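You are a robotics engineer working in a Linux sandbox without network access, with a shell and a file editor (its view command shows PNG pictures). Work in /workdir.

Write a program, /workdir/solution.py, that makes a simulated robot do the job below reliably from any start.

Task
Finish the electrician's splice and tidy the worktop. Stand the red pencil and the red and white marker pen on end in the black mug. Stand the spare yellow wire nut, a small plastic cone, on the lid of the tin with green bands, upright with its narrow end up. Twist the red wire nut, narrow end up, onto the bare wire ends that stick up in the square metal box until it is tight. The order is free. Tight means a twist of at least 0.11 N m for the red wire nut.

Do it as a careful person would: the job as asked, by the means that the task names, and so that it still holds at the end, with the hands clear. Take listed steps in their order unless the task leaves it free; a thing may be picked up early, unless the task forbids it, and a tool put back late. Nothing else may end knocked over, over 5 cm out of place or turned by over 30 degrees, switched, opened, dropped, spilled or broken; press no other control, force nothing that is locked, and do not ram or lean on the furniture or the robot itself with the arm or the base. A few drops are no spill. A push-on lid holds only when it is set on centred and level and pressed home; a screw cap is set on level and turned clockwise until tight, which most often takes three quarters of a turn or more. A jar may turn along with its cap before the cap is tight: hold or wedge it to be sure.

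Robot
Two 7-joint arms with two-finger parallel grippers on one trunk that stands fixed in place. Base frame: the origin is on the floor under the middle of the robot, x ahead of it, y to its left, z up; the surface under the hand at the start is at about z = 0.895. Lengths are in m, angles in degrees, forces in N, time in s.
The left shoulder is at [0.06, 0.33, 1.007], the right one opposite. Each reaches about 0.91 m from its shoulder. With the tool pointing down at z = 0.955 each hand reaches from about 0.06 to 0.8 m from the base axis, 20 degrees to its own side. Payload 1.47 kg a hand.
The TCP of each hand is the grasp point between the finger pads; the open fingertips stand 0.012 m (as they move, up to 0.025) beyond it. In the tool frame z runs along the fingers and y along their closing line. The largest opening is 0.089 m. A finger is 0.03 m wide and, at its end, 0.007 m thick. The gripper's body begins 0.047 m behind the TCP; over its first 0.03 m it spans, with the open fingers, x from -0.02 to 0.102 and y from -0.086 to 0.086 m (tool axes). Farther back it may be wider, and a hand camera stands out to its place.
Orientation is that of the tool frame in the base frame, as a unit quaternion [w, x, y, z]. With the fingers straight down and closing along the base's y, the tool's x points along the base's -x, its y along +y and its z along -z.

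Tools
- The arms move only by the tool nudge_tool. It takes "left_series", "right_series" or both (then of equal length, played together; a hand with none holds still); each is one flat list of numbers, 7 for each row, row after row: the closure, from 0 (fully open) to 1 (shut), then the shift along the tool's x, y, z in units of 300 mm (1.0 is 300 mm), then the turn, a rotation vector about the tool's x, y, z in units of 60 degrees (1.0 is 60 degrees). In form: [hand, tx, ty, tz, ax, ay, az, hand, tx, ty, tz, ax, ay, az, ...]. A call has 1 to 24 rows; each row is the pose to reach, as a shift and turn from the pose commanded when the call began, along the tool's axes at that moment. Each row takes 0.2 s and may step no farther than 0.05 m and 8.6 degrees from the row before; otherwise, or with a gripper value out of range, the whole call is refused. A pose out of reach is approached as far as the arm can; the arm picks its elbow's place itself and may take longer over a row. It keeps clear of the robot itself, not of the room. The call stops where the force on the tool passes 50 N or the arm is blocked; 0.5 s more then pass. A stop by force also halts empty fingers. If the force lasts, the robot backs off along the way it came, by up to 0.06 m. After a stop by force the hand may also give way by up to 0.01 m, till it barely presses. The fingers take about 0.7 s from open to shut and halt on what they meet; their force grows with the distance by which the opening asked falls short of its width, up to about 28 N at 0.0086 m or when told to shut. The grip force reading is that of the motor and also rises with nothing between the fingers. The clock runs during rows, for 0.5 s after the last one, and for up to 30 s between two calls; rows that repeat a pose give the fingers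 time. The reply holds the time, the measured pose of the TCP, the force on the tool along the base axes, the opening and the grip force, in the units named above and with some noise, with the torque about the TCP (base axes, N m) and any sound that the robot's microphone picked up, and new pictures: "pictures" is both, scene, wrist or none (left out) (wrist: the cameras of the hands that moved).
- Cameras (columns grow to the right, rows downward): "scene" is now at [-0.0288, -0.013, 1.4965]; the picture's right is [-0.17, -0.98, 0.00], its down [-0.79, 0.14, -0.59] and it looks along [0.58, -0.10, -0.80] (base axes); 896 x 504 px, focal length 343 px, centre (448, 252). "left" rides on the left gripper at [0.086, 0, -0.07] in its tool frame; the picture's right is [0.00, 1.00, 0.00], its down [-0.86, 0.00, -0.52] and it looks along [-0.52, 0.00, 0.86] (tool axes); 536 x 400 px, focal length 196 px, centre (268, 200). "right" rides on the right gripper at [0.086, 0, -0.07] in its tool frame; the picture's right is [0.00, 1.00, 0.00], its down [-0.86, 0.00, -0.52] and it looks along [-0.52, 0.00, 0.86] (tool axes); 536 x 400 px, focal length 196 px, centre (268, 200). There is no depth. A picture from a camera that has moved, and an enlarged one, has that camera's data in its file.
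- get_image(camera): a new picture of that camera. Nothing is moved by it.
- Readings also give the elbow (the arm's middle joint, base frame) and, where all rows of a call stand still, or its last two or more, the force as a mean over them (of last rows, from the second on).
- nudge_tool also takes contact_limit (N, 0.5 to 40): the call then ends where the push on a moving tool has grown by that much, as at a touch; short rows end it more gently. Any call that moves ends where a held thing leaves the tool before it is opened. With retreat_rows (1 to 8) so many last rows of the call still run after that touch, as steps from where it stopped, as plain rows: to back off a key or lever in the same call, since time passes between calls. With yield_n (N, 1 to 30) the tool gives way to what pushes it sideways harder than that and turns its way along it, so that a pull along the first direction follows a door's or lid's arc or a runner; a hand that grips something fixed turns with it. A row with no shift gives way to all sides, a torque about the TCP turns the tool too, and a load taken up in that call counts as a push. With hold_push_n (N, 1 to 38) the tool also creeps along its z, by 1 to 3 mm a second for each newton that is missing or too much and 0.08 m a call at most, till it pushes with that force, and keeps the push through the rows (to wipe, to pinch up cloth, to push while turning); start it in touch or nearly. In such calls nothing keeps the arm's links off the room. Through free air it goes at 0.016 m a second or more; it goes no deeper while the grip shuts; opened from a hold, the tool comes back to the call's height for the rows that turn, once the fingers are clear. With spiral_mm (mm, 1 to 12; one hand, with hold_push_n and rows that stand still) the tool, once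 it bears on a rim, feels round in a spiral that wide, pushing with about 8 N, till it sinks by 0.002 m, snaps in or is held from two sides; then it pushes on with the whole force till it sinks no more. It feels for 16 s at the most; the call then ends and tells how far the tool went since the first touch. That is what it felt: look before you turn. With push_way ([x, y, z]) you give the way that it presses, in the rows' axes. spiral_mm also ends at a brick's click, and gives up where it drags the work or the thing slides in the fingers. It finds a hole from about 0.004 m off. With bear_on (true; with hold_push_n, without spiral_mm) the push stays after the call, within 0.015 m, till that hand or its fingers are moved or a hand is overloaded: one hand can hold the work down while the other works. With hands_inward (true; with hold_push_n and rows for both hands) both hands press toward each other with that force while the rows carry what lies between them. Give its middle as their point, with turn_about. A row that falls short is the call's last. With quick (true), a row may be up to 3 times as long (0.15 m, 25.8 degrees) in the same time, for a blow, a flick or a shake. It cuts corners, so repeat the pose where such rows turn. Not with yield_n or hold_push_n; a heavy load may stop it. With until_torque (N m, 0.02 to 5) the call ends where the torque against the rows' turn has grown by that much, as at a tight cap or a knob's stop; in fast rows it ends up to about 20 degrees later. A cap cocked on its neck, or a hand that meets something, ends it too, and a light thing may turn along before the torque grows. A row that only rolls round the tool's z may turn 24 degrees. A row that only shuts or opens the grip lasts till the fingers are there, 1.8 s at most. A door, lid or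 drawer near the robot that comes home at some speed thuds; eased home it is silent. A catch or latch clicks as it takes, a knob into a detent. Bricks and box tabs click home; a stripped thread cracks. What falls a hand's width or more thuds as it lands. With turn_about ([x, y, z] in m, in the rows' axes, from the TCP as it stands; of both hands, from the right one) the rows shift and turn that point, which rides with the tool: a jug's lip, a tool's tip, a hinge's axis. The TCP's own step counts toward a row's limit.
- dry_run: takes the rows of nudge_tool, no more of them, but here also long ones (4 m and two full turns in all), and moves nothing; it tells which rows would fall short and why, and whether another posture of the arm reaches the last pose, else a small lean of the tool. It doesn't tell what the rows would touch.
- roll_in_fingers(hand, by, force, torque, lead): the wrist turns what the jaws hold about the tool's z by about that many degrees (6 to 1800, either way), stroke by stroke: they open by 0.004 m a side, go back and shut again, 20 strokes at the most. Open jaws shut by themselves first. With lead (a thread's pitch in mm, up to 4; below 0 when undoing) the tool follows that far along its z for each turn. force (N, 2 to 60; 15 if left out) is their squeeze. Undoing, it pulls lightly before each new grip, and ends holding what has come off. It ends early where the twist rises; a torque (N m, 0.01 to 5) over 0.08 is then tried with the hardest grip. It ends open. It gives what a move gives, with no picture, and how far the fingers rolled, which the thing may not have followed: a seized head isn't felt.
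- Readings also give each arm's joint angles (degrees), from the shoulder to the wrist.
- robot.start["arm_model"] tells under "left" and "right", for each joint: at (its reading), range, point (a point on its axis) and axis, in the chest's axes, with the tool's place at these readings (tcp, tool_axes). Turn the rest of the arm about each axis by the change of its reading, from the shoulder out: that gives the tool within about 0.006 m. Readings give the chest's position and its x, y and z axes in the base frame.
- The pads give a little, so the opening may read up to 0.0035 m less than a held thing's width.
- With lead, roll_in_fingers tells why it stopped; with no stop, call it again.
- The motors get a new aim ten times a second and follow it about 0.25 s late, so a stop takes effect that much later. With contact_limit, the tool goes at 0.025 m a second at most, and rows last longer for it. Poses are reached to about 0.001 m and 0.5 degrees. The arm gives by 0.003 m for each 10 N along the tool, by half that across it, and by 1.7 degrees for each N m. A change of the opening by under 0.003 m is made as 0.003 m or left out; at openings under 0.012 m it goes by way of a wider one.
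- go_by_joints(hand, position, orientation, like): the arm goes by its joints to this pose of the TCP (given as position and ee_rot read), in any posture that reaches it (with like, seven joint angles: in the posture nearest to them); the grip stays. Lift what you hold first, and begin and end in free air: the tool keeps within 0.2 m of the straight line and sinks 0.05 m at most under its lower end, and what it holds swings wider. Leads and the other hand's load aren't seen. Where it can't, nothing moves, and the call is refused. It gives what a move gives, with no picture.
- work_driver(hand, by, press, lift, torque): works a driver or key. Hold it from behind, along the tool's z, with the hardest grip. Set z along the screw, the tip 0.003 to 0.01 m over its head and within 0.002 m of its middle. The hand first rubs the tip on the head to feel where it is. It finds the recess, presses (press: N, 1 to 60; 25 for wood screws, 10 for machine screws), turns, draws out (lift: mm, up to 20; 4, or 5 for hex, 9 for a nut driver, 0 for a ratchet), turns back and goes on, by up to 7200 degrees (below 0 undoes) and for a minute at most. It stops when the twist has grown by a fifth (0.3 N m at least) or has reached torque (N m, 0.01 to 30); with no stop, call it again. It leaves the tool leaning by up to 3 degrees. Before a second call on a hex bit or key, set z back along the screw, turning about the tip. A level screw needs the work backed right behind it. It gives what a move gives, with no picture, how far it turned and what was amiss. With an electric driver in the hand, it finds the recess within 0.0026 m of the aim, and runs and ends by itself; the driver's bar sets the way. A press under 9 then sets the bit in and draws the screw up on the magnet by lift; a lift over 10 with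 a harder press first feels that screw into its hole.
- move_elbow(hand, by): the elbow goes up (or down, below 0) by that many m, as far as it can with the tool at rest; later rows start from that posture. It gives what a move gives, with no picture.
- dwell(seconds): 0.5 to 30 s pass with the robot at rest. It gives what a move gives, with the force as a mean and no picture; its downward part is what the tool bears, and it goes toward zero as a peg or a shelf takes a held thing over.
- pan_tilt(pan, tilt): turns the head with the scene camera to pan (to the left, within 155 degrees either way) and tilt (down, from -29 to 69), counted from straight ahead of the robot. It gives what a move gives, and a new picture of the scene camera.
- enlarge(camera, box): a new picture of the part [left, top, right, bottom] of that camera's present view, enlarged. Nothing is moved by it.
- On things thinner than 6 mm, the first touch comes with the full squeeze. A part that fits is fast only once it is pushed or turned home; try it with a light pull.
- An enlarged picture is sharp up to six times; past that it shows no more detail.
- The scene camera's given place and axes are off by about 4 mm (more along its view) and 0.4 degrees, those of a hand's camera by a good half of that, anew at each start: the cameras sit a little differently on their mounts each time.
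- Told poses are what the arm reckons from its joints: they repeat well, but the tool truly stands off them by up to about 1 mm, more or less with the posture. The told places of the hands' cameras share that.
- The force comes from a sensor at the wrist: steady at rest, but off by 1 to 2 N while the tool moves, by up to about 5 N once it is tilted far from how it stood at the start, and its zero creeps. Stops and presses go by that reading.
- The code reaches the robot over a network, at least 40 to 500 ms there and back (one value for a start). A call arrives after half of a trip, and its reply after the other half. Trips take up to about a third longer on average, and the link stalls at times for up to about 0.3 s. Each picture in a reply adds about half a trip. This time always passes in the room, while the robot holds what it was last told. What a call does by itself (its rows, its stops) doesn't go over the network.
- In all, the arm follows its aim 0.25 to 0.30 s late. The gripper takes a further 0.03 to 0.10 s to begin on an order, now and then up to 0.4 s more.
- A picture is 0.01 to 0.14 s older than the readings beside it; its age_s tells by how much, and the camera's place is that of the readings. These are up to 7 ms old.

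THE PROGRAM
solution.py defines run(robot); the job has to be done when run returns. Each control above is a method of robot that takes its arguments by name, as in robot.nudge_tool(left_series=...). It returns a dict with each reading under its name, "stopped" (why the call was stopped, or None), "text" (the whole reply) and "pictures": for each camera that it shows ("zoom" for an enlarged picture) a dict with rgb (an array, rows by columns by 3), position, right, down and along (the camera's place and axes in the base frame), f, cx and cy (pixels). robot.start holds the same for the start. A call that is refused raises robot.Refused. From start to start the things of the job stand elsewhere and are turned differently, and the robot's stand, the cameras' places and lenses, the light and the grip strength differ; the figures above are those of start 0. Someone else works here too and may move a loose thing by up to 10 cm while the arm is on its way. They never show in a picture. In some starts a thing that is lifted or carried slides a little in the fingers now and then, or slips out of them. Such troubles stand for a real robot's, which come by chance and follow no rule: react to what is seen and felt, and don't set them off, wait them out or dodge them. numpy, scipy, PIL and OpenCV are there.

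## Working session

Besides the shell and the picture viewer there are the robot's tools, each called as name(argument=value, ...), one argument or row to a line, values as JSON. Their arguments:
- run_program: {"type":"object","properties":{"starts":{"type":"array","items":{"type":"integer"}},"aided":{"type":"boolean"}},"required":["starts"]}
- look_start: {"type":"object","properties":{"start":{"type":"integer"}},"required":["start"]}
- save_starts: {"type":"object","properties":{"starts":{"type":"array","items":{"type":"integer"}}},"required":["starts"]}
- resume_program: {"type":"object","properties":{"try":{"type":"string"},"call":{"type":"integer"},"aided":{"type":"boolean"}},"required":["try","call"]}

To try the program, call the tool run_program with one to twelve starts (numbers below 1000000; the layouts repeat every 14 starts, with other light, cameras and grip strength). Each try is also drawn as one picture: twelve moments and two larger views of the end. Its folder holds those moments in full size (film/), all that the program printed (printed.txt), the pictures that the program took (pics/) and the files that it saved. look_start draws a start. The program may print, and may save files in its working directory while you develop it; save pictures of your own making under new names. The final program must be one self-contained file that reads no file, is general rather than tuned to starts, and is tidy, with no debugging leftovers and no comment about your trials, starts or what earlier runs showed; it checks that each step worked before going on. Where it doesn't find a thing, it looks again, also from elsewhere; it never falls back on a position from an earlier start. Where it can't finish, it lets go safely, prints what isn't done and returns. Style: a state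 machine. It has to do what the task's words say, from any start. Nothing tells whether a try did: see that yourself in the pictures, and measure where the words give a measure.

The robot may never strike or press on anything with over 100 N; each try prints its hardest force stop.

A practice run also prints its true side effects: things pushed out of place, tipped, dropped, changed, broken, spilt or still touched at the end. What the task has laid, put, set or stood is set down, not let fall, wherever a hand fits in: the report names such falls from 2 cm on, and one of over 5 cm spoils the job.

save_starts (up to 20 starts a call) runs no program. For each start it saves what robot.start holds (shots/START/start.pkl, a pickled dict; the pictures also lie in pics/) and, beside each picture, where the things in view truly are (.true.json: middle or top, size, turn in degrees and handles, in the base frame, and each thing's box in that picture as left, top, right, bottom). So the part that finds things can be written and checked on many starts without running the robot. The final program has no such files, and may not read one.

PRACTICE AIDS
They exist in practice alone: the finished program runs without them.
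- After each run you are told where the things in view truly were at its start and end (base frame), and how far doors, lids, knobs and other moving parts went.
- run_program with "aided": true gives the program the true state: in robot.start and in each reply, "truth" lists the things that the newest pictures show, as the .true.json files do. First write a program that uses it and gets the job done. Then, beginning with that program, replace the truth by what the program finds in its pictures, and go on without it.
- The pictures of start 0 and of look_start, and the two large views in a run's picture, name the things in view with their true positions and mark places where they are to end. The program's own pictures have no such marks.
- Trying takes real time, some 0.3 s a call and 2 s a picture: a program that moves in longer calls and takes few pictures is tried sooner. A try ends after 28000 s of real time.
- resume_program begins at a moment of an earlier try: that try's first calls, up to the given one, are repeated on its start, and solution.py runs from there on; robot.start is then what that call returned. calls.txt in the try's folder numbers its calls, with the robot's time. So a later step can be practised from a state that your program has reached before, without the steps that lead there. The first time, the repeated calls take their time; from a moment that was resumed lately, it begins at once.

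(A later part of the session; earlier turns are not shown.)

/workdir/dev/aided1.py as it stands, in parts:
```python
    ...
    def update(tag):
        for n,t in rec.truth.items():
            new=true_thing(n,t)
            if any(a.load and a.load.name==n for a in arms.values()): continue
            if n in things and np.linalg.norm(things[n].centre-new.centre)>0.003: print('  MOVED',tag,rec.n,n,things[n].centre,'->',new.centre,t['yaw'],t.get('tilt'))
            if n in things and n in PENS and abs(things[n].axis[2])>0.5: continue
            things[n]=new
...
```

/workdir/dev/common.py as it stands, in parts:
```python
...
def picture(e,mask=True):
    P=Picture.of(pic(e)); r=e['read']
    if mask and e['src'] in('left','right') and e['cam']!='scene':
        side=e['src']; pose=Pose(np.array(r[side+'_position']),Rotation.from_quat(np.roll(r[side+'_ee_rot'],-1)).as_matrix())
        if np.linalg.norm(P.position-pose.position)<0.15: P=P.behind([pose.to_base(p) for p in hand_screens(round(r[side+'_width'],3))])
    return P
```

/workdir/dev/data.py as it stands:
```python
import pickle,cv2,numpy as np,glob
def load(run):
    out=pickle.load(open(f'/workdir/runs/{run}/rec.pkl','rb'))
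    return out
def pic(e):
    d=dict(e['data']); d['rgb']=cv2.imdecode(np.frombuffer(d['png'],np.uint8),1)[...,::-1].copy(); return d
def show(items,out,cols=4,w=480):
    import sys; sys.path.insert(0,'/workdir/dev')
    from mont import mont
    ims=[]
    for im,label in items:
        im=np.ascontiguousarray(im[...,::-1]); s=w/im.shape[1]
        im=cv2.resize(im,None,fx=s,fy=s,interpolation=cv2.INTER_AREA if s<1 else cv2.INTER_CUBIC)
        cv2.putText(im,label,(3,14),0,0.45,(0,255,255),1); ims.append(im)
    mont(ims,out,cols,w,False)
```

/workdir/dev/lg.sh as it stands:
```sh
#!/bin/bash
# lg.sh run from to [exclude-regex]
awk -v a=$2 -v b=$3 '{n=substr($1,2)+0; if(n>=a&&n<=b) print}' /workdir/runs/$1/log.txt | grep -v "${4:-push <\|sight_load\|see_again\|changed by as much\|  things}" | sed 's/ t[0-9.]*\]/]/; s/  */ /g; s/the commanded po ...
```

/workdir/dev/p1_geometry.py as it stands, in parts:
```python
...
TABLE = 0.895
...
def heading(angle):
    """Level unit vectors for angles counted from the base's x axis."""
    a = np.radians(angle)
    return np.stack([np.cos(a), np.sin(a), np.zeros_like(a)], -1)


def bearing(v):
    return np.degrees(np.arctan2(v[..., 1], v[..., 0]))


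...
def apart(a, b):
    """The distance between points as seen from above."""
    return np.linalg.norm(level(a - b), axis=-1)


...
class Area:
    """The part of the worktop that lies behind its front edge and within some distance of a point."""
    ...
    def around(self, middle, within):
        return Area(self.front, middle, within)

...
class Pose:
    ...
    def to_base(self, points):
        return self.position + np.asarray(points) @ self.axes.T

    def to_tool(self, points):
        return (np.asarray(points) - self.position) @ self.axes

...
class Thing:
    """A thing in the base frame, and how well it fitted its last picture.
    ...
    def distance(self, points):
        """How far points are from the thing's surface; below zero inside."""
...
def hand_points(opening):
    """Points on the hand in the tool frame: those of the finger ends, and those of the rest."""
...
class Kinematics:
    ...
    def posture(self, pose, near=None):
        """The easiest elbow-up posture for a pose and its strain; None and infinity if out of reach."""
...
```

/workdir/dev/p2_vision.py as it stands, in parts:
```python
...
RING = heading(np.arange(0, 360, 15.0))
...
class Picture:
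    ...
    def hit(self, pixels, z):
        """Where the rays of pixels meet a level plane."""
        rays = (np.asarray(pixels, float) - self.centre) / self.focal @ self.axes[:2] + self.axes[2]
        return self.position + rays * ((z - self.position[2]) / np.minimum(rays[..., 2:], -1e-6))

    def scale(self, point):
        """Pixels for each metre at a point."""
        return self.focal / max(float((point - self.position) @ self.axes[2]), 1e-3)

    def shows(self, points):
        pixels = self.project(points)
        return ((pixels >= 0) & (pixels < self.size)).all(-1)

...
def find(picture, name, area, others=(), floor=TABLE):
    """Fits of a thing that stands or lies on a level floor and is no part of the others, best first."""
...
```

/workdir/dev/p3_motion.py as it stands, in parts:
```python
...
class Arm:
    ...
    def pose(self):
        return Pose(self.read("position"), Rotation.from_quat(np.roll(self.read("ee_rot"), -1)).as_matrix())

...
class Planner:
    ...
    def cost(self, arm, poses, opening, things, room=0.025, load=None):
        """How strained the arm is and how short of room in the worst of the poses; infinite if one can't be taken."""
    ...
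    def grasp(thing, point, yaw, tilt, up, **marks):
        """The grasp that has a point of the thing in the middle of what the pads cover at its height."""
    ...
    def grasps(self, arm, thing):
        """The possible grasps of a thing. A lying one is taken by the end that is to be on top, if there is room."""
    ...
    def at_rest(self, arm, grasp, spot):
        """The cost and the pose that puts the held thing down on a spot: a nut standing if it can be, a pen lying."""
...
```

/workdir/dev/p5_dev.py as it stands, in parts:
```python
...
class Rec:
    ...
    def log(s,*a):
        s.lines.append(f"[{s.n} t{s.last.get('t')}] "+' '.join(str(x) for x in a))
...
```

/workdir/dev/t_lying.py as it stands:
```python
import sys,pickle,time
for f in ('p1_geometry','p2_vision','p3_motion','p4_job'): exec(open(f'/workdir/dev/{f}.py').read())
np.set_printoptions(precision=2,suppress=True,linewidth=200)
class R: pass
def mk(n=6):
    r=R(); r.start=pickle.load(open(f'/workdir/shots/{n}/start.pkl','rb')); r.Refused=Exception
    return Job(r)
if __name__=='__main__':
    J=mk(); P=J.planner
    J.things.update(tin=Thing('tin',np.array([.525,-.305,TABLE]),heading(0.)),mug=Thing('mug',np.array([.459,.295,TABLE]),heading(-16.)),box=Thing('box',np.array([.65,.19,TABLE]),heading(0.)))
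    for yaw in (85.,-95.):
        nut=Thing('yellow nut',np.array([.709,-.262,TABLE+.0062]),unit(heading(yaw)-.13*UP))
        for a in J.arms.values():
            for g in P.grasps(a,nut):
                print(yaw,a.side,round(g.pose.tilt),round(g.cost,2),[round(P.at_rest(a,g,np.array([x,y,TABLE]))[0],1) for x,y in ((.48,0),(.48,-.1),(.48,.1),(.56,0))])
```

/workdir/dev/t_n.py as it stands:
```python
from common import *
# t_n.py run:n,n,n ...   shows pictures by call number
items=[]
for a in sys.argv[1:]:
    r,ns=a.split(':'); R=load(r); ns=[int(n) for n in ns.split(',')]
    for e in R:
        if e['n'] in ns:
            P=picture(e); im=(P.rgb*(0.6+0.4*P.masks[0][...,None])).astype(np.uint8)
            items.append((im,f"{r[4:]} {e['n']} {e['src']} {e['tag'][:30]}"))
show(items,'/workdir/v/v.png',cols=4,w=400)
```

View /workdir/v/v.png

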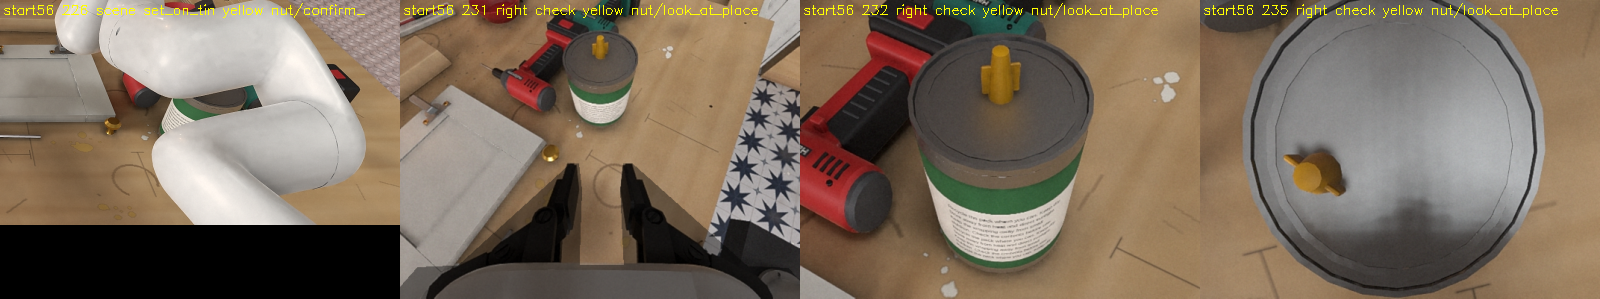

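```bash
cd /workdir/dev; cat > t_z.py <<'E'
from common import *
R=load('020_start56')
np.set_printoptions(precision=3,suppress=True)
for e in R:
    if 225<=e['n']<=237:
        r=e['read']; print(e['n'],e['src'],np.array(r['right_position']),np.array(r['right_joint angles']),e['truth']['yellow nut'].get('centre'),e['truth']['yellow nut']['at'],e['truth']['tin'].get('centre',e['truth']['tin'].get('top')),e['truth']['tin']['at'])
E
python3 t_z.py
```

```text
225 right [ 0.636 -0.458  1.042] [ 18.4  40.3 -13.5  69.9 -55.  100.9 115.3] [0.632, -0.478, 1.028] 225 [0.63, -0.475, 0.955] 225
226 scene [ 0.636 -0.458  1.042] [ 18.4  40.3 -13.5  69.9 -55.  100.9 115.3] [0.632, -0.478, 1.028] 226 [0.63, -0.475, 0.955] 226
231 right [ 0.53  -0.308  1.064] [ 26.4 -10.   -2.7 123.8 -54.7  70.1 105.2] [0.632, -0.478, 1.028] 231 [0.63, -0.475, 0.955] 231
232 right [ 0.53  -0.308  1.064] [ 26.4 -10.   -2.7 123.8 -54.7  70.1 105.2] [0.632, -0.478, 1.028] 232 [0.63, -0.475, 0.955] 232
235 right [ 0.568 -0.463  1.085] [-12.5  -2.9  -2.  105.3  -0.2  62.8   0.4] [0.63, -0.448, 1.028] 235 [0.63, -0.475, 0.955] 235
237 scene [ 0.249 -0.62   1.22 ] [-51.  -17.9  -4.2  92.6  -1.4 105.2 -65.3] [0.63, -0.448, 1.028] 237 [0.63, -0.475, 0.955] 237
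```

```bash
cd /workdir/dev; cat t_nutcls.py; ls ../runs | awk -F_ '{print $1}' | uniq -c; nproc; cat ../shots/6/*scene*.true.json 2>/dev/null | head -c 1500; ls ../shots/6 ../shots/6/*
```

```text
from common import *
import glob,collections
from multiprocessing import Pool
def one(d):
    out=[]; R=load(d.split('/')[-1])
    for e in R:
        if 'nut' not in e['tag'] or e['cam']!='zoom' or e['src']=='scene' or 'confirm' in e['tag']: continue
        n=' '.join(e['tag'].split('/')[0].split()[1:3]); t=e['truth'].get(n)
        if not t or t['at']!=e['n']: continue
        P=picture(e); c=np.array(t['centre'])
        floor=TABLE if c[2]<0.912 else TABLE+TIN_HEIGHT if abs(c[2]-1.024)<.006 and n=='yellow nut' and not e['tag'].startswith('set_') else None
        if floor is None or c[2]<.89 or not P.shows(c+grid(*[[-.014,.014]]*3)).all() or P.scale(c)<1500: continue
        G=guesses_for(P,n,Area().around(c,.02),floor)
        if not G: continue
        F=best_fits(P,G,count=8); cl=lambda f:0 if f.axis[2]>.7 else 2 if f.axis[2]<-.7 else 1
        sc=[max([f.score for f in F if cl(f)==k]+[0]) for k in range(3)]
        L=[f for f in F if cl(f)==1]; flip=max([f.score for f in L if f.axis@L[0].axis<.5]+[0])
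        v=P.position-c; sl=np.degrees(np.arctan2(np.hypot(*v[:2]),v[2]))
        out.append((d[-11:],e['n'],round(t['tilt']/90),sc,flip,sl,np.linalg.norm(v),floor>TABLE,apart(F[0].centre,c)))
    return out
if __name__=='__main__':
    ds=sorted(glob.glob('/workdir/runs/019_start*'))+sorted(glob.glob('/workdir/runs/01[67]_start*'))
    with Pool(6) as p: O=sum(p.map(one,ds),[])
    pickle.dump(O,open('/tmp/O.pkl','wb'))
    for k in range(3):
        for lo,hi in((0,10),(10,20),(20,33),(33,42),(42,52),(52,90)):
            S=[o for o in O if o[2]==k and lo<=o[5]<hi]
            if S:
                own=np.array([o[3][k] for o in S]); m=[np.array([o[3][k]-o[3][j] for o in S]) for j in range(3) if j!=k]+([np.array([o[3][1]-o[4] for o in S])] if k==1 else [])
                print(['up','lying','inv'][k],lo,hi,len(S),'own %.2f/%.2f'%(own.min(),np.median(own)),'margins',['%.2f/%.2f'%(x.min(),np.median(x)) for x in m])
    for o in O:
        if np.argmax(o[3])!=o[2] and max(o[3])>.5: print(o[0],o[1],o[2],np.round(o[3],2).tolist(),round(o[5]),round(o[6],2),o[7])
      1 002
      1 003
      1 004
      1 005
      1 006
      1 007
      1 008
     12 009
      4 010
      6 011
      9 012
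     12 013
     12 014
      1 015
     12 016
      6 017
     12 018
      8 019
      6 020
2
../shots/6/start.pkl

../shots/6:
pics
start.pkl

../shots/6/pics:
000_left.json
000_left.png
000_left.true.json
000_right.json
000_right.png
000_right.true.json
000_scene.json
000_scene.png
000_scene.true.json
```

```bash
cd /workdir/dev; W=200 ./lg.sh 020_start57 60 400 'carried\|TRUTH in hand\|stopped nudge\|  things\|   fit\|   find' | grep -v "STATE carry\|STATE grip\|STATE survey\|STATE approach" | head -120
```

```text
[61] grasp (right, <pose [0.491 0.005 0.921] yaw 159 tilt -15>, 4.7428, True)
[66] see_again <red nut [ 0.507 -0.001 0.902] ax [0.42 0.91 0. ] s0.90 err [ 3.2 -0.5]>
[66] TROUBLE the right hand has no room or reach where it is to go
[66] STATE recover red nut right q [ 42 10 1 107 -16 57 -108]
[76] STATE locate red nut right q [-52 -18 -4 93 -1 105 -66]
[83] look_down <box [0.62 0.166 0.895] ax [ 1. -0.02 0. ] s0.92 err [-2. -2.]>
[83] look_at_place None
[87] look_down <red nut [ 0.504 -0.003 0.902] ax [0.33 0.94 0. ] s0.80 err [-0. -3.]>
[88] grasp (right, <pose [0.491 0.002 0.921] yaw 161 tilt -15>, 5.2851, True)
[93] see_again <red nut [ 0.507 -0. 0.902] ax [0.39 0.92 0. ] s0.89 err [ 3.4 -0.3]>
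[97] feel True foot None <pose [0.494 0.006 0.925] yaw 157 tilt -15>
[99] STATE set_down red nut right q [ 46 10 -4 107 -16 58 -107]
[104] feel True foot [0.4697 0.0595 0.8943] <pose [0.47 0.074 0.926] yaw 90 tilt -15>
[116] STATE locate red nut right q [-52 -18 -4 93 -1 105 -65]
[122] look_down <box [0.62 0.166 0.895] ax [ 1. -0.02 0. ] s0.92 err [-2. -2.]>
[122] look_at_place None
[126] look_down <red nut [0.471 0.059 0.902] ax [ 1. -0.02 0. ] s0.87 err [ 0.9 -2.5]>
[127] grasp (right, <pose [0.467 0.06 0.922] yaw 159 tilt -15>, 0.1257, True)
[132] see_again <red nut [0.473 0.061 0.902] ax [ 1. -0.02 0. ] s0.92 err [ 3. -0.4]>
[136] feel True foot None <pose [0.469 0.063 0.923] yaw 160 tilt -15>
[138] STATE set_down red nut right q [ 45 14 5 101 -18 60 -102]
[141] feel True foot [0.4404 0.001 0.8904] <pose [0.438 0.005 0.923] yaw 120 tilt -15>
[153] STATE locate red nut right q [-52 -18 -4 93 -1 105 -65]
[159] look_down <box [0.62 0.166 0.895] ax [ 1. -0.02 0. ] s0.92 err [-2. -2.]>
[159] look_at_place None
[163] look_down <red nut [0.438 0.001 0.902] ax [ 0.5 -0.87 0. ] s0.93 err [-2.3 -1.9]>
[167] grasp (left, <pose [0.438 0.001 0.918] yaw 210 tilt 0>, 0.1504, True)
[172] see_again <red nut [0.441 0.004 0.902] ax [ 0.44 -0.9 0. ] s0.90 err [1.3 0.9]>
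[176] feel True foot None <pose [0.441 0.004 0.918] yaw 206 tilt -0>
[178] STATE set_down red nut left q [ 31 6 10 110 -1 63 -112]
[183] feel True foot [ 0.4703 -0.0897 0.8916] <pose [ 0.47 -0.09 0.92] yaw 240 tilt -0>
[195] STATE locate red nut left q [-52 -18 -4 92 -1 105 -66]
[199] look_down <box [0.622 0.167 0.895] ax [ 1. -0.02 0. ] s0.93 err [ 0. -1.]>
[199] look_at_place None
[202] look_down <red nut [ 0.469 -0.092 0.902] ax [ 0.89 -0.46 0. ] s0.95 err [0.3 0.1]>
[203] grasp (left, <pose [ 0.469 -0.092 0.918] yaw 243 tilt 0>, 0.0107, True)
[207] see_again <red nut [ 0.47 -0.09 0.902] ax [ 0.89 -0.46 0. ] s0.92 err [1.1 1.5]>
[211] feel True foot None <pose [ 0.47 -0.091 0.918] yaw 243 tilt 0>
[213] STATE set_down red nut left q [ 44 23 2 88 -1 69 -71]
[218] feel True foot [0.4704 0.1195 0.8916] <pose [0.471 0.119 0.92 ] yaw -0 tilt -0>
[229] STATE locate red nut left q [-52 -18 -4 93 -1 105 -66]
[233] look_down <box [0.623 0.167 0.895] ax [ 1. -0.02 0. ] s0.93 err [ 1. -1.]>
[233] look_at_place None
[237] look_down <red nut [0.471 0.118 0.902] ax [0. 1. 0.] s0.91 err [-0.2 -1.9]>
[238] grasp (left, <pose [0.471 0.128 0.923] yaw 90 tilt -20>, 0.1608, True)
[244] see_again <red nut [0.472 0.119 0.902] ax [0. 1. 0.] s0.90 err [ 0.7 -1. ]>
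[249] feel True foot None <pose [0.472 0.129 0.923] yaw 90 tilt -20>
[251] STATE set_down red nut left q [ 20 -6 -2 127 24 56 95]
[257] feel True foot [ 0.5303 -0.1198 0.8956] <pose [ 0.515 -0.128 0.921] yaw 30 tilt 62>
[269] STATE locate red nut left q [-52 -18 -4 92 -1 105 -65]
[273] look_down <box [0.622 0.167 0.895] ax [ 1. -0.02 0. ] s0.93 err [ 0. -1.]>
[273] look_at_place None
[276] look_down <red nut [ 0.531 -0.121 0.908] ax [0. 0. 1.] s0.94 err [ 0.7 -1.2]>
[277] grasp (left, <pose [ 0.531 -0.121 0.924] yaw 255 tilt 0>, 0.0107, False)
[282] see_again <red nut [ 0.531 -0.12 0.908] ax [0. 0. 1.] s0.94 err [ 0.5 -0.3]>
[287] see_again <red nut [ 0.531 -0.121 0.908] ax [0. 0. 1.] s0.94 err [ 1. -0.6]>
[287] sight_twice <red nut [ 0.531 -0.12 0.908] ax [0. 0. 1.] s0.94 err [ 0.7 -0.5]>
[298] STATE seat red nut left q [ 40 40 7 61 -4 80 -59]
[302] see_again <wire [0.622 0.168 0.962] ax [0. 0. 1.] s0.87 err [ 0.2 -0.1]>
[303] see_again <wire [0.622 0.168 0.962] ax [0. 0. 1.] s0.87 err [0.3 0. ]>
[307] feel True foot [0.6214 0.1681 0.9632] <pose [0.621 0.168 0.992] yaw 74 tilt -0>
[307] STATE twist red nut left q [17 22 -1 84 1 74 89]
[308] push <pose [0.621 0.168 0.99 ] yaw 264 tilt -0> z 0.9904 tz 0.03
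[316] push <pose [0.621 0.167 0.988] yaw 264 tilt -0> z 0.9881 tz 0.04
[324] push <pose [0.621 0.166 0.986] yaw 264 tilt 0> z 0.9859 tz 0.03
[332] push <pose [0.621 0.168 0.986] yaw 54 tilt -0> z 0.9857 tz -0.1
[333] push <pose [0.622 0.168 0.986] yaw 49 tilt -0> z 0.9855 tz 0.07
[334] push <pose [0.623 0.167 0.985] yaw 43 tilt 0> z 0.9852 tz 0.3
[335] push <pose [0.623 0.167 0.985] yaw 37 tilt 0> z 0.9851 tz 0.28
[335] draw_tight True
[339] STATE check red nut left q [15 22 1 78 0 80 53]
[342] look_down <box [0.624 0.167 0.895] ax [ 1. -0.04 0. ] s0.91 err [ 0.8 -0.2]>
[343] look_at_place <red nut [0.624 0.168 0.97 ] ax [0. 0. 1.] s0.91 err [1. 0.6]>
[343] STATE locate yellow nut left q [ 11 -4 4 107 0 62 0]
[347] look_down <tin [ 0.569 -0.017 0.895] ax [1. 0. 0.] s0.96 err [ 1. -1.]>
[347] look_at_place None
[353] look_down <yellow nut [ 0.603 -0.11 0.908] ax [0. 0. 1.] s0.83 err [ 0.4 -0.9]>
[357] grasp (right, <pose [ 0.606 -0.114 0.927] yaw -60 tilt -15>, 0.3768, False)
[362] see_again <yellow nut [ 0.6 -0.107 0.908] ax [0. 0. 1.] s0.93 err [-2.5 2.3]>
[372] SOUND thud
[373] DROPPED yellow nut
[373] TROUBLE it is no longer in the fingers
[373] STATE recover yellow nut right q [ 38 33 -11 65 -16 93 116]
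[384] STATE locate yellow nut right q [-52 -18 -4 92 -1 106 -66]
[387] look_down <tin [ 0.568 -0.018 0.895] ax [1. 0. 0.] s0.74 err [ 0. -2.]>
[396] look_down <tin [ 0.568 -0.019 0.895] ax [1. 0. 0.] s0.76 err [ 0. -3.]>
```

```bash
cd /workdir/dev; grep -m3 "things" ../runs/020_start57/log.txt | cut -c1-700; cat > t_z.py <<'E'
from t_lying import *
J=mk(1); P=J.planner
J.things.update(tin=Thing('tin',np.array([.568,-.017,TABLE]),heading(0.)),box=Thing('box',np.array([.622,.167,TABLE]),heading(0.)))
for c,yaw in (((.471,.059),0.),((.438,.001),-60.),((.469,-.092),-27.),((.471,.118),90.)):
    nut=Thing('red nut',np.array([*c,TABLE+.0074]),heading(yaw))
    print(c,yaw)
    for a in J.arms.values():
        for g in P.grasps(a,nut):
            if g.stands: print('  ',a.side,round(g.pose.tilt),round(g.pose.yaw),round(g.cost,2),[round(P.at_rest(a,g,np.array([x,y,TABLE]))[0],1) for x,y in ((.44,0),(.47,-.09),(.47,.09),(.53,-.12),(.41,0),(.47,.06),(.5,.2))])
E
python3 t_z.py
```

```text
[13 t13.2]   things <tin [ 0.562 -0.013  0.895] ax [1. 0. 0.] s0.95 err [-4.  1.]> <mug [0.6   0.327 0.895] ax [-0.54 -0.84  0.  ] s0.73 err [-4.8 -1.4]> <box [0.615 0.168 0.895] ax [1. 0. 0.] s0.78 err [-7.  0.]> <marker [0.517 0.355 0.904] ax [0.2  0.98 0.  ] s0.85 err [-1.6  1.1]> <pencil [ 0.478 -0.23   0.899] ax [0.85 0.53 0.  ] s0.88 err [-9.1  3. ]> <red nut [0.516 0.102 0.908] ax [0. 0. 1.] s0.90 err [-3.6  1.6]> <yellow nut [ 0.595 -0.107  0.908] ax [0. 0. 1.] s0.86 err [-8.3  1.8]>
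[51 t68.2]   things <tin [ 0.566 -0.015  0.895] ax [1. 0. 0.] s0.95 err [ 0. -1.]> <mug [0.606 0.326 0.895] ax [-0.56 -0.83  0.  ] s0.73 err [ 1.1 -2.3]> <box [0.62  0.166 0.895] ax [ 1.   -0.02  0.  ] s0.79 err [-2. -2.]> <marker [0.522 0.354 0.904] ax [0.2  0.98 0.  ] s0.85 err [3.1 0.4]> <pencil [ 0.48  -0.233  0.899] ax [-0.85 -0.53 -0.  ] s0.89 err [-6.9 -0.4]> <yellow nut [ 0.599 -0.109  0.908] ax [0. 0. 1.] s0.86 err [-3.9  0.1]> <red nut [0.504 0.    0.902] ax [0.35 0.94 0.  ] s0.76 err [-0.2  0.5]>
[76 t105.9]   things <tin [ 0.568 -0.015  0.895] ax [1. 0. 0.] s0.95 err [ 2. -1.]> <mug [0.606 0.325 0.895] ax [-0.54 -0.84  0.  ] s0.73 err [ 1.1 -3.2]> <box [0.622 0.167 0.895] ax [ 1.   -0.02  0.  ] s0.79 err [-0. -1.]> <marker [0.523 0.353 0.904] ax [0.2  0.98 0.  ] s0.85 err [ 4.  -0.6]> <pencil [ 0.482 -0.233  0.899] ax [-0.84 -0.54  0.  ] s0.88 err [-4.8  0.2]> <yellow nut [ 0.6   -0.109  0.908] ax [0. 0. 1.] s0.86 err [-2.8  0.1]> <red nut [ 0.507 -0.001  0.902] ax [0.42 0.91 0.  ] s0.90 err [ 3.2 -0.5]>
(0.471, 0.059) 0.0
(0.438, 0.001) -60.0
(0.469, -0.092) -27.0
(0.471, 0.118) 90.0
   left -30 90 0.64 [np.float64(0.7), np.float64(0.7), np.float64(1.4), np.float64(0.6), np.float64(0.8), np.float64(1.5), np.float64(0.9)]
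   left -20 90 0.16 [np.float64(0.8), np.float64(0.8), np.float64(1.5), np.float64(0.7), np.float64(0.8), np.float64(1.4), np.float64(1.0)]
   left 55 270 2.21 [0.0, 0.0, np.float64(0.3), 0.0, 0.0, 0.2, np.float64(0.1)]
   left 65 270 2.07 [0.0, 0.0, 0.2, 0.0, 0.0, 0.2, np.float64(0.0)]
   right -20 90 1.95 [np.float64(0.8), np.float64(0.9), np.float64(0.8), np.float64(0.8), np.float64(0.8), np.float64(0.7), np.float64(1.0)]
```

```bash
cd /workdir/dev; cat > t_z.py <<'E'
from t_lying import *
J=mk(1); P=J.planner
for c in ((.41,0),(.47,0),(.47,.15),(.56,0),(.6,.2)):
    row=[]
    for yaw in range(0,360,30):
        nut=Thing('red nut',np.array([*c,TABLE+.0074]),heading(float(yaw)))
        row.append(min([g.cost for a in J.arms.values() for g in P.grasps(a,nut) if g.stands]+[np.inf]))
    print(c,np.round(row,1))
E
python3 t_z.py
```

```text
(0.41, 0) [0.1 0.1 0.1 0.1 0.1 1.  0.2 1.  0.1 0.1 0.1 0.1]
(0.47, 0) [0.1 0.1 0.1 0.1 0.1 0.2 1.7 0.2 0.1 0.1 0.1 0.1]
(0.47, 0.15) [0.1 0.1 0.6 0.2 0.2 0.1 0.2 0.1 1.1 0.1 0.1 0.1]
(0.56, 0) [2.1 0.1 0.1 0.1 0.1 0.1 0.4 0.1 0.1 0.1 0.1 0.1]
(0.6, 0.2) [0.1 0.1 0.1 0.1 0.3 1.3 0.5 0.3 0.1 0.1 0.1 0.1]
```

```bash
cd /workdir/dev; cat > t_z.py <<'E'
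from t_lying import *
J=mk(1); P=J.planner
J.things.update(tin=Thing('tin',np.array([.568,-.017,TABLE]),heading(0.)))
np.set_printoptions(precision=3)
for c,yaw in (((.438,.001),-60.),((.469,-.092),-27.)):
    nut=Thing('red nut',np.array([*c,TABLE+.0074]),heading(yaw))
    for tilt in (-30,-20,55,65):
        g=P.grasp(nut,nut.centre+nut.axis*.007,bearing(-nut.axis*tilt),tilt,nut.axis)
        f,b=(g.pose.to_base(p) for p in hand_points(round(g.opening,3)))
        t=J.things['tin']
        print(c,tilt,t.distance(f).min().round(3),t.distance(b).min().round(3),g.pose.to_tool(b[t.distance(b).argmin()]),(b[:,2].min()-TABLE).round(3),[round(a.model.posture(g.pose)[1],1) for a in J.arms.values()],[P.cost(a,[g.pose],g.opening,[]) for a in J.arms.values()],[P.cost(a,[g.pose],g.opening,[t]) for a in J.arms.values()])
E
python3 t_z.py
```

```text
(0.438, 0.001) -30 0.036 -0.017 [ 0.02  -0.07  -0.077] 0.02 [0.0, 0.0] [np.float64(0.246041021035876), np.float64(0.2636854852066983)] [inf, inf]
(0.438, 0.001) -20 0.036 -0.012 [ 0.02  -0.07  -0.077] 0.036 [0.0, 0.0] [0.0006837310886733176, 0.04858290646704845] [inf, inf]
(0.438, 0.001) 55 0.035 -0.02 [-0.02   0.07  -0.062] 0.022 [inf, 0.4] [inf, np.float64(0.5400842684206132)] [inf, inf]
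(0.438, 0.001) 65 0.035 -0.02 [-0.02   0.07  -0.062] 0.016 [inf, 0.5] [inf, np.float64(1.3117361613033753)] [inf, inf]
(0.469, -0.092) -30 0.031 -0.012 [ 0.02  -0.07  -0.047] 0.02 [inf, 0.0] [inf, np.float64(0.24529565113645155)] [inf, inf]
(0.469, -0.092) -20 0.031 -0.012 [ 0.02  -0.07  -0.077] 0.036 [0.3, 0.0] [0.2554316991066518, 0.017617184230894627] [inf, inf]
(0.469, -0.092) 55 0.03 -0.012 [ 0.02   0.07  -0.062] 0.022 [inf, 0.5] [inf, np.float64(0.6341705971071062)] [inf, inf]
(0.469, -0.092) 65 0.03 -0.012 [ 0.02   0.07  -0.047] 0.016 [inf, 0.5] [inf, np.float64(1.2924475009835947)] [inf, inf]
```

```bash
cd /workdir/runs; grep -H "look_down <yellow nut\|see_again <yellow nut\|look_at_place <yellow" 0{13,14,16,17,19,20}_*/log.txt | python3 -c "
import sys,re,numpy as np
G=[];B=[]
for l in sys.stdin:
    m=re.search(r'^(\S+?)/log.txt:\[(\d+).*\] +(\w+) <yellow nut \[(.*?)\] ax \[(.*?)\] s([\d.]+) err \[(.*?)\]',l)
    if not m: continue
    e=np.linalg.norm(np.array(m[7].split(),float)); (G if e<15 else B).append((m[1],m[2],m[3],float(m[6]),m[4],m[5]))
for b in B: print(b)
G.sort(key=lambda g:g[3]); print(len(G))
for g in G[:25]: print(g)
"
```

```text
('014_start40', '173', 'look_down', 0.66, ' 0.697 -0.234  0.901', '-0.36 -0.93 -0.13')
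('014_start40', '293', 'look_down', 0.61, ' 0.697 -0.234  0.901', '-0.4  -0.91 -0.12')
('014_start40', '415', 'look_down', 0.63, ' 0.697 -0.234  0.901', '-0.4  -0.91 -0.12')
('020_start57', '428', 'look_down', 0.5, ' 0.701 -0.286  0.902', '-0.4  -0.92  0.  ')
('020_start57', '433', 'see_again', 0.64, ' 0.703 -0.275  0.902', '-0.45 -0.89  0.  ')
('020_start57', '491', 'look_down', 0.59, ' 0.707 -0.292  0.902', ' 1.  -0.1  0. ')
('020_start57', '550', 'look_down', 0.56, ' 0.705 -0.293  0.902', '-1.   -0.09  0.  ')
('020_start57', '615', 'look_down', 0.51, ' 0.702 -0.286  0.902', '-0.36 -0.93  0.  ')
('020_start57', '619', 'see_again', 0.59, ' 0.705 -0.275  0.902', '-0.47 -0.88  0.  ')
('020_start57', '679', 'look_down', 0.51, ' 0.703 -0.286  0.902', '-0.51 -0.86  0.  ')
('020_start57', '685', 'see_again', 0.53, ' 0.706 -0.285  0.902', '-0.71 -0.71  0.  ')
('020_start57', '739', 'look_down', 0.57, ' 0.705 -0.292  0.902', '-0.99  0.13  0.  ')
('020_start57', '748', 'see_again', 0.56, ' 0.706 -0.284  0.902', '-0.93  0.37  0.  ')
('020_start57', '807', 'look_down', 0.57, ' 0.705 -0.294  0.902', '-1. -0.  0.')
('020_start57', '869', 'look_down', 0.5, ' 0.703 -0.279  0.902', '-0.43  0.9   0.  ')
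('020_start62', '157', 'look_down', 0.55, ' 0.707 -0.235  0.902', ' 0.99 -0.12  0.  ')
('020_start62', '160', 'look_down', 0.56, ' 0.711 -0.231  0.902', ' 0.3  -0.95  0.  ')
('020_start62', '169', 'see_again', 0.62, ' 0.702 -0.228  0.902', ' 0.24 -0.97  0.  ')
('020_start62', '266', 'look_down', 0.81, ' 0.707 -0.233  0.902', ' 0.83 -0.56  0.  ')
('020_start62', '271', 'look_down', 0.56, ' 0.696 -0.232  0.902', ' 0.37 -0.93  0.  ')
('020_start62', '275', 'see_again', 0.63, ' 0.699 -0.23   0.902', ' 0.64 -0.77  0.  ')
('020_start62', '357', 'look_down', 0.8, ' 0.707 -0.233  0.902', ' 0.7  -0.71  0.  ')
('020_start62', '390', 'look_down', 0.79, ' 0.706 -0.234  0.902', ' 0.74 -0.67  0.  ')
('020_start62', '394', 'look_down', 0.56, ' 0.697 -0.233  0.902', ' 0.48 -0.88  0.  ')
('020_start62', '399', 'see_again', 0.64, ' 0.698 -0.23   0.902', ' 0.64 -0.77  0.  ')
('020_start65', '216', 'look_down', 0.58, ' 0.705 -0.286  0.902', ' 0.94 -0.34  0.  ')
('020_start65', '317', 'look_down', 0.55, ' 0.71  -0.274  0.902', '-0.41  0.91  0.  ')
('020_start65', '323', 'see_again', 0.53, ' 0.705 -0.282  0.902', '-0.62  0.78  0.  ')
('020_start65', '385', 'look_down', 0.62, ' 0.707 -0.292  0.902', ' 0.99 -0.12  0.  ')
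('020_start65', '447', 'look_down', 0.55, ' 0.708 -0.274  0.902', '-1.   -0.06  0.  ')
('020_start65', '454', 'see_again', 0.52, ' 0.706 -0.281  0.902', '-0.97  0.25  0.  ')
245
('019_start56', '314', 'look_down', 0.55, ' 0.56  -0.401  0.901', ' 0.85  0.51 -0.13')
('019_start56', '364', 'look_down', 0.57, ' 0.563 -0.404  0.901', ' 0.52  0.84 -0.13')
('019_start60', '401', 'look_down', 0.57, '0.507 0.056 0.908', '0. 0. 1.')
('019_start60', '460', 'see_again', 0.57, ' 0.546 -0.133  1.021', '-0.88 -0.45 -0.11')
('019_start56', '261', 'look_down', 0.58, ' 0.563 -0.404  0.901', ' 0.55  0.83 -0.12')
('019_start56', '211', 'look_down', 0.59, ' 0.562 -0.405  0.901', ' 0.67  0.73 -0.12')
('019_start56', '406', 'look_down', 0.59, ' 0.563 -0.405  0.901', ' 0.68  0.72 -0.13')
('019_start59', '275', 'look_down', 0.59, ' 0.507 -0.099  0.901', '-0.86 -0.49 -0.12')
('019_start59', '284', 'see_again', 0.59, ' 0.506 -0.102  0.901', '-0.89 -0.44 -0.12')
('019_start60', '327', 'look_down', 0.59, ' 0.581 -0.002  0.901', '-0.27  0.95 -0.13')
('019_start57', '401', 'look_down', 0.61, ' 0.439 -0.06   0.901', '-0.99 -0.02 -0.13')
('019_start60', '367', 'look_down', 0.61, ' 0.489 -0.012  0.901', '-0.47 -0.87 -0.13')
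('019_start63', '327', 'look_down', 0.62, ' 0.561 -0.007  0.901', '-0.94 -0.33 -0.12')
('019_start58', '296', 'look_down', 0.63, ' 0.532 -0.001  0.901', '-0.99 -0.02 -0.13')
('019_start60', '371', 'see_again', 0.64, ' 0.491 -0.012  0.901', '-0.71 -0.69 -0.12')
('019_start58', '301', 'see_again', 0.65, ' 0.53  -0.     0.901', '-0.99 -0.02 -0.13')
('019_start61', '383', 'look_down', 0.65, ' 0.5   -0.12   0.901', '-0.93 -0.36 -0.13')
('019_start56', '217', 'see_again', 0.66, ' 0.557 -0.401  0.901', ' 0.86  0.49 -0.12')
('019_start56', '411', 'see_again', 0.66, ' 0.559 -0.401  0.901', ' 0.84  0.53 -0.12')
('019_start57', '364', 'look_down', 0.66, ' 0.613 -0.075  0.901', '-0.79  0.6  -0.13')
('019_start60', '410', 'see_again', 0.66, '0.504 0.056 0.908', '0. 0. 1.')
('019_start63', '286', 'look_down', 0.66, ' 0.607 -0.328  0.901', ' 0.71  0.69 -0.13')
('019_start63', '337', 'see_again', 0.66, ' 0.56  -0.004  0.901', '-0.94 -0.33 -0.12')
('020_start56', '235', 'look_at_place', 0.66, ' 0.632 -0.448  1.028', '0. 0. 1.')
('019_start57', '407', 'see_again', 0.67, ' 0.439 -0.058  0.901', '-0.99 -0.08 -0.13')
```

```bash
cd /workdir/dev; python3 t_n.py 020_start62:266,357,157,169 020_start57:428,433,491 020_start65:216,323,385 020_start56:235 014_start40:173
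```

```text
(no output)
```

View /workdir/v/v.png

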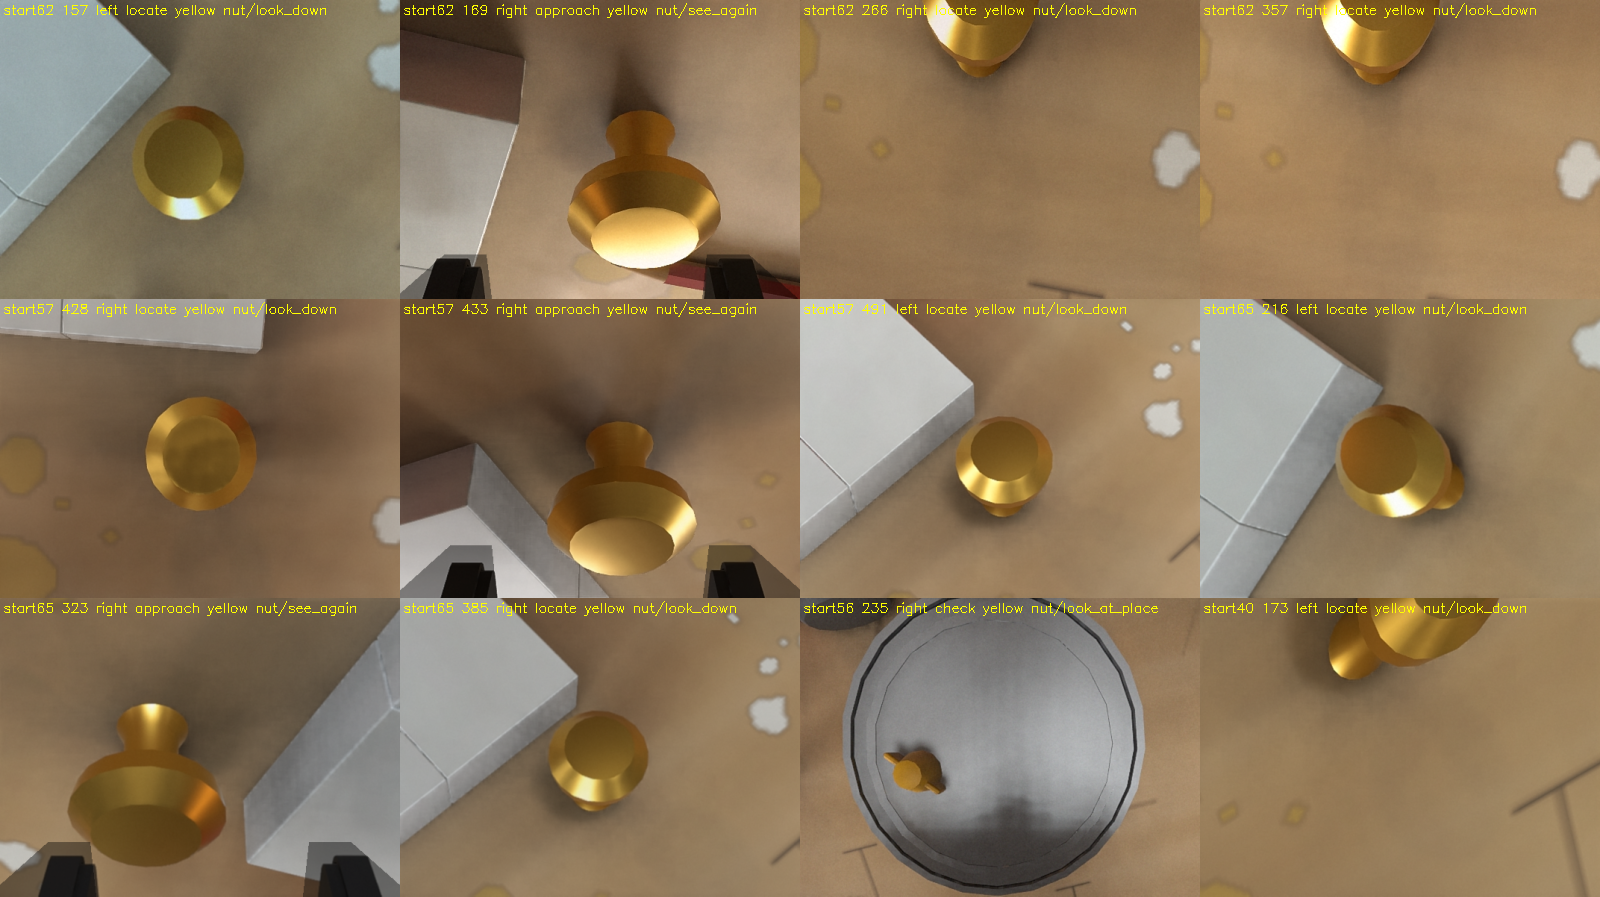

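```bash
cd /workdir/dev; cat > t_knob.py <<'E'
from common import *
import glob
from multiprocessing import Pool
def one(d):
    out=[]; R=load(d.split('/')[-1])
    for e in R:
        if 'nut' not in e['tag'] or e['cam']!='zoom' or e['src']=='scene' or not e['tag'].endswith(('look_down','see_again')): continue
        n=' '.join(e['tag'].split('/')[0].split()[1:3]); t=e['truth'].get(n)
        if not t or not e['tag'].startswith(('locate','approach')): continue
        P=picture(e); mid=P.hit(P.size/2,TABLE+.01)
        if P.scale(mid)<3000: continue
        others=[Thing(k,*v) for k,v in e['things'].items()]
        F=find(P,n,Area().around(mid,.06),others)
        if not F: continue
        f=F[0]; true=apart(f.centre,np.array(t['centre']))<.015
        if not true and n=='red nut': continue
        whole=P.shows(f.centre+RING*.025).all()
        out.append((d[-11:],e['n'],n,e['tag'].split('/')[-1],true,round(f.score,2),whole,f.fallen))
    return out
if __name__=='__main__':
    ds=sorted(glob.glob('/workdir/runs/020_start*'))+sorted(glob.glob('/workdir/runs/019_start*'))+sorted(glob.glob('/workdir/runs/017_start*'))
    with Pool(2) as p: O=sum(p.map(one,ds),[])
    pickle.dump(O,open('/tmp/O.pkl','wb'))
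    for tag in ('look_down','see_again'):
        T=sorted([o for o in O if o[4] and o[3]==tag],key=lambda o:o[5]); B=sorted([o for o in O if not o[4] and o[3]==tag],key=lambda o:-o[5])
        print(tag,len(T),len(B),np.percentile([o[5] for o in T],[5,25,50]))
        for o in T[:12]: print('  true',o)
        for o in B[:12]: print('  false',o)
E
time python3 t_knob.py
```

```text
look_down 132 77 [0.8 0.9 0.9]
  true ('020_start62', 192, 'yellow nut', 'look_down', np.True_, np.float32(0.77), np.True_, np.False_)
  true ('019_start58', 198, 'yellow nut', 'look_down', np.True_, np.float32(0.78), np.True_, np.False_)
  true ('020_start57', 87, 'red nut', 'look_down', np.True_, np.float64(0.8), np.True_, np.True_)
  true ('020_start64', 282, 'yellow nut', 'look_down', np.True_, np.float32(0.81), np.True_, np.False_)
  true ('020_start65', 22, 'red nut', 'look_down', np.True_, np.float32(0.81), np.True_, np.False_)
  true ('019_start59', 219, 'yellow nut', 'look_down', np.True_, np.float32(0.81), np.True_, np.False_)
  true ('019_start60', 490, 'yellow nut', 'look_down', np.True_, np.float32(0.81), np.True_, np.False_)
  true ('020_start64', 184, 'red nut', 'look_down', np.True_, np.float32(0.82), np.True_, np.False_)
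  true ('020_start64', 239, 'yellow nut', 'look_down', np.True_, np.float32(0.82), np.True_, np.False_)
  true ('019_start57', 473, 'yellow nut', 'look_down', np.True_, np.float32(0.82), np.True_, np.False_)
  true ('019_start59', 319, 'yellow nut', 'look_down', np.True_, np.float32(0.82), np.True_, np.False_)
  true ('020_start57', 353, 'yellow nut', 'look_down', np.True_, np.float32(0.83), np.True_, np.False_)
  false ('020_start62', 266, 'yellow nut', 'look_down', np.False_, np.float64(0.81), np.False_, np.True_)
  false ('020_start62', 357, 'yellow nut', 'look_down', np.False_, np.float64(0.8), np.False_, np.True_)
  false ('020_start62', 390, 'yellow nut', 'look_down', np.False_, np.float64(0.79), np.False_, np.True_)
  false ('020_start65', 385, 'yellow nut', 'look_down', np.False_, np.float64(0.62), np.True_, np.True_)
  false ('020_start57', 491, 'yellow nut', 'look_down', np.False_, np.float64(0.59), np.True_, np.True_)
  false ('020_start57', 739, 'yellow nut', 'look_down', np.False_, np.float64(0.59), np.True_, np.True_)
  false ('020_start57', 807, 'yellow nut', 'look_down', np.False_, np.float64(0.59), np.True_, np.True_)
  false ('020_start57', 550, 'yellow nut', 'look_down', np.False_, np.float64(0.58), np.True_, np.True_)
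  false ('020_start65', 216, 'yellow nut', 'look_down', np.False_, np.float64(0.58), np.True_, np.True_)
  false ('019_start56', 624, 'yellow nut', 'look_down', np.False_, np.float64(0.58), np.True_, np.True_)
  false ('019_start56', 626, 'yellow nut', 'look_down', np.False_, np.float64(0.58), np.True_, np.True_)
  false ('019_start56', 628, 'yellow nut', 'look_down', np.False_, np.float64(0.58), np.True_, np.True_)
see_again 141 14 [0.8 0.9 0.9]
  true ('019_start62', 400, 'red nut', 'see_again', np.True_, np.float64(0.61), np.True_, np.True_)
  true ('020_start65', 542, 'yellow nut', 'see_again', np.True_, np.float32(0.62), np.True_, np.False_)
  true ('019_start62', 380, 'red nut', 'see_again', np.True_, np.float64(0.63), np.True_, np.True_)
  true ('019_start62', 420, 'red nut', 'see_again', np.True_, np.float64(0.66), np.True_, np.True_)
  true ('020_start60', 243, 'yellow nut', 'see_again', np.True_, np.float64(0.7), np.True_, np.True_)
  true ('019_start60', 410, 'yellow nut', 'see_again', np.True_, np.float32(0.77), np.True_, np.False_)
  true ('020_start57', 66, 'red nut', 'see_again', np.True_, np.float64(0.81), np.True_, np.True_)
  true ('020_start57', 93, 'red nut', 'see_again', np.True_, np.float64(0.81), np.True_, np.True_)
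  true ('020_start56', 210, 'yellow nut', 'see_again', np.True_, np.float32(0.81), np.True_, np.False_)
  true ('020_start60', 61, 'red nut', 'see_again', np.True_, np.float64(0.82), np.True_, np.True_)
  true ('020_start65', 71, 'red nut', 'see_again', np.True_, np.float64(0.82), np.True_, np.True_)
  true ('020_start56', 68, 'red nut', 'see_again', np.True_, np.float64(0.83), np.True_, np.True_)
  false ('020_start62', 169, 'yellow nut', 'see_again', np.False_, np.float32(0.6), np.True_, np.False_)
  false ('020_start62', 399, 'yellow nut', 'see_again', np.False_, np.float32(0.6), np.True_, np.False_)
  false ('020_start62', 275, 'yellow nut', 'see_again', np.False_, np.float32(0.59), np.True_, np.False_)
  false ('020_start57', 433, 'yellow nut', 'see_again', np.False_, np.float32(0.57), np.True_, np.False_)
  false ('020_start57', 619, 'yellow nut', 'see_again', np.False_, np.float32(0.56), np.True_, np.False_)
  false ('020_start57', 500, 'yellow nut', 'see_again', np.False_, np.float64(0.53), np.True_, np.True_)
  false ('020_start65', 391, 'yellow nut', 'see_again', np.False_, np.float64(0.5), np.True_, np.True_)
  false ('020_start57', 685, 'yellow nut', 'see_again', np.False_, np.float64(0.48), np.True_, np.True_)
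  false ('020_start57', 748, 'yellow nut', 'see_again', np.False_, np.float32(0.47), np.True_, np.False_)
  false ('020_start57', 560, 'yellow nut', 'see_again', np.False_, np.float32(0.46), np.True_, np.False_)
  false ('020_start57', 816, 'yellow nut', 'see_again', np.False_, np.float32(0.46), np.True_, np.False_)
  false ('020_start57', 873, 'yellow nut', 'see_again', np.False_, np.float32(0.46), np.True_, np.False_)
real	1m38.417s
user	2m50.821s
sys	0m1.939s
```

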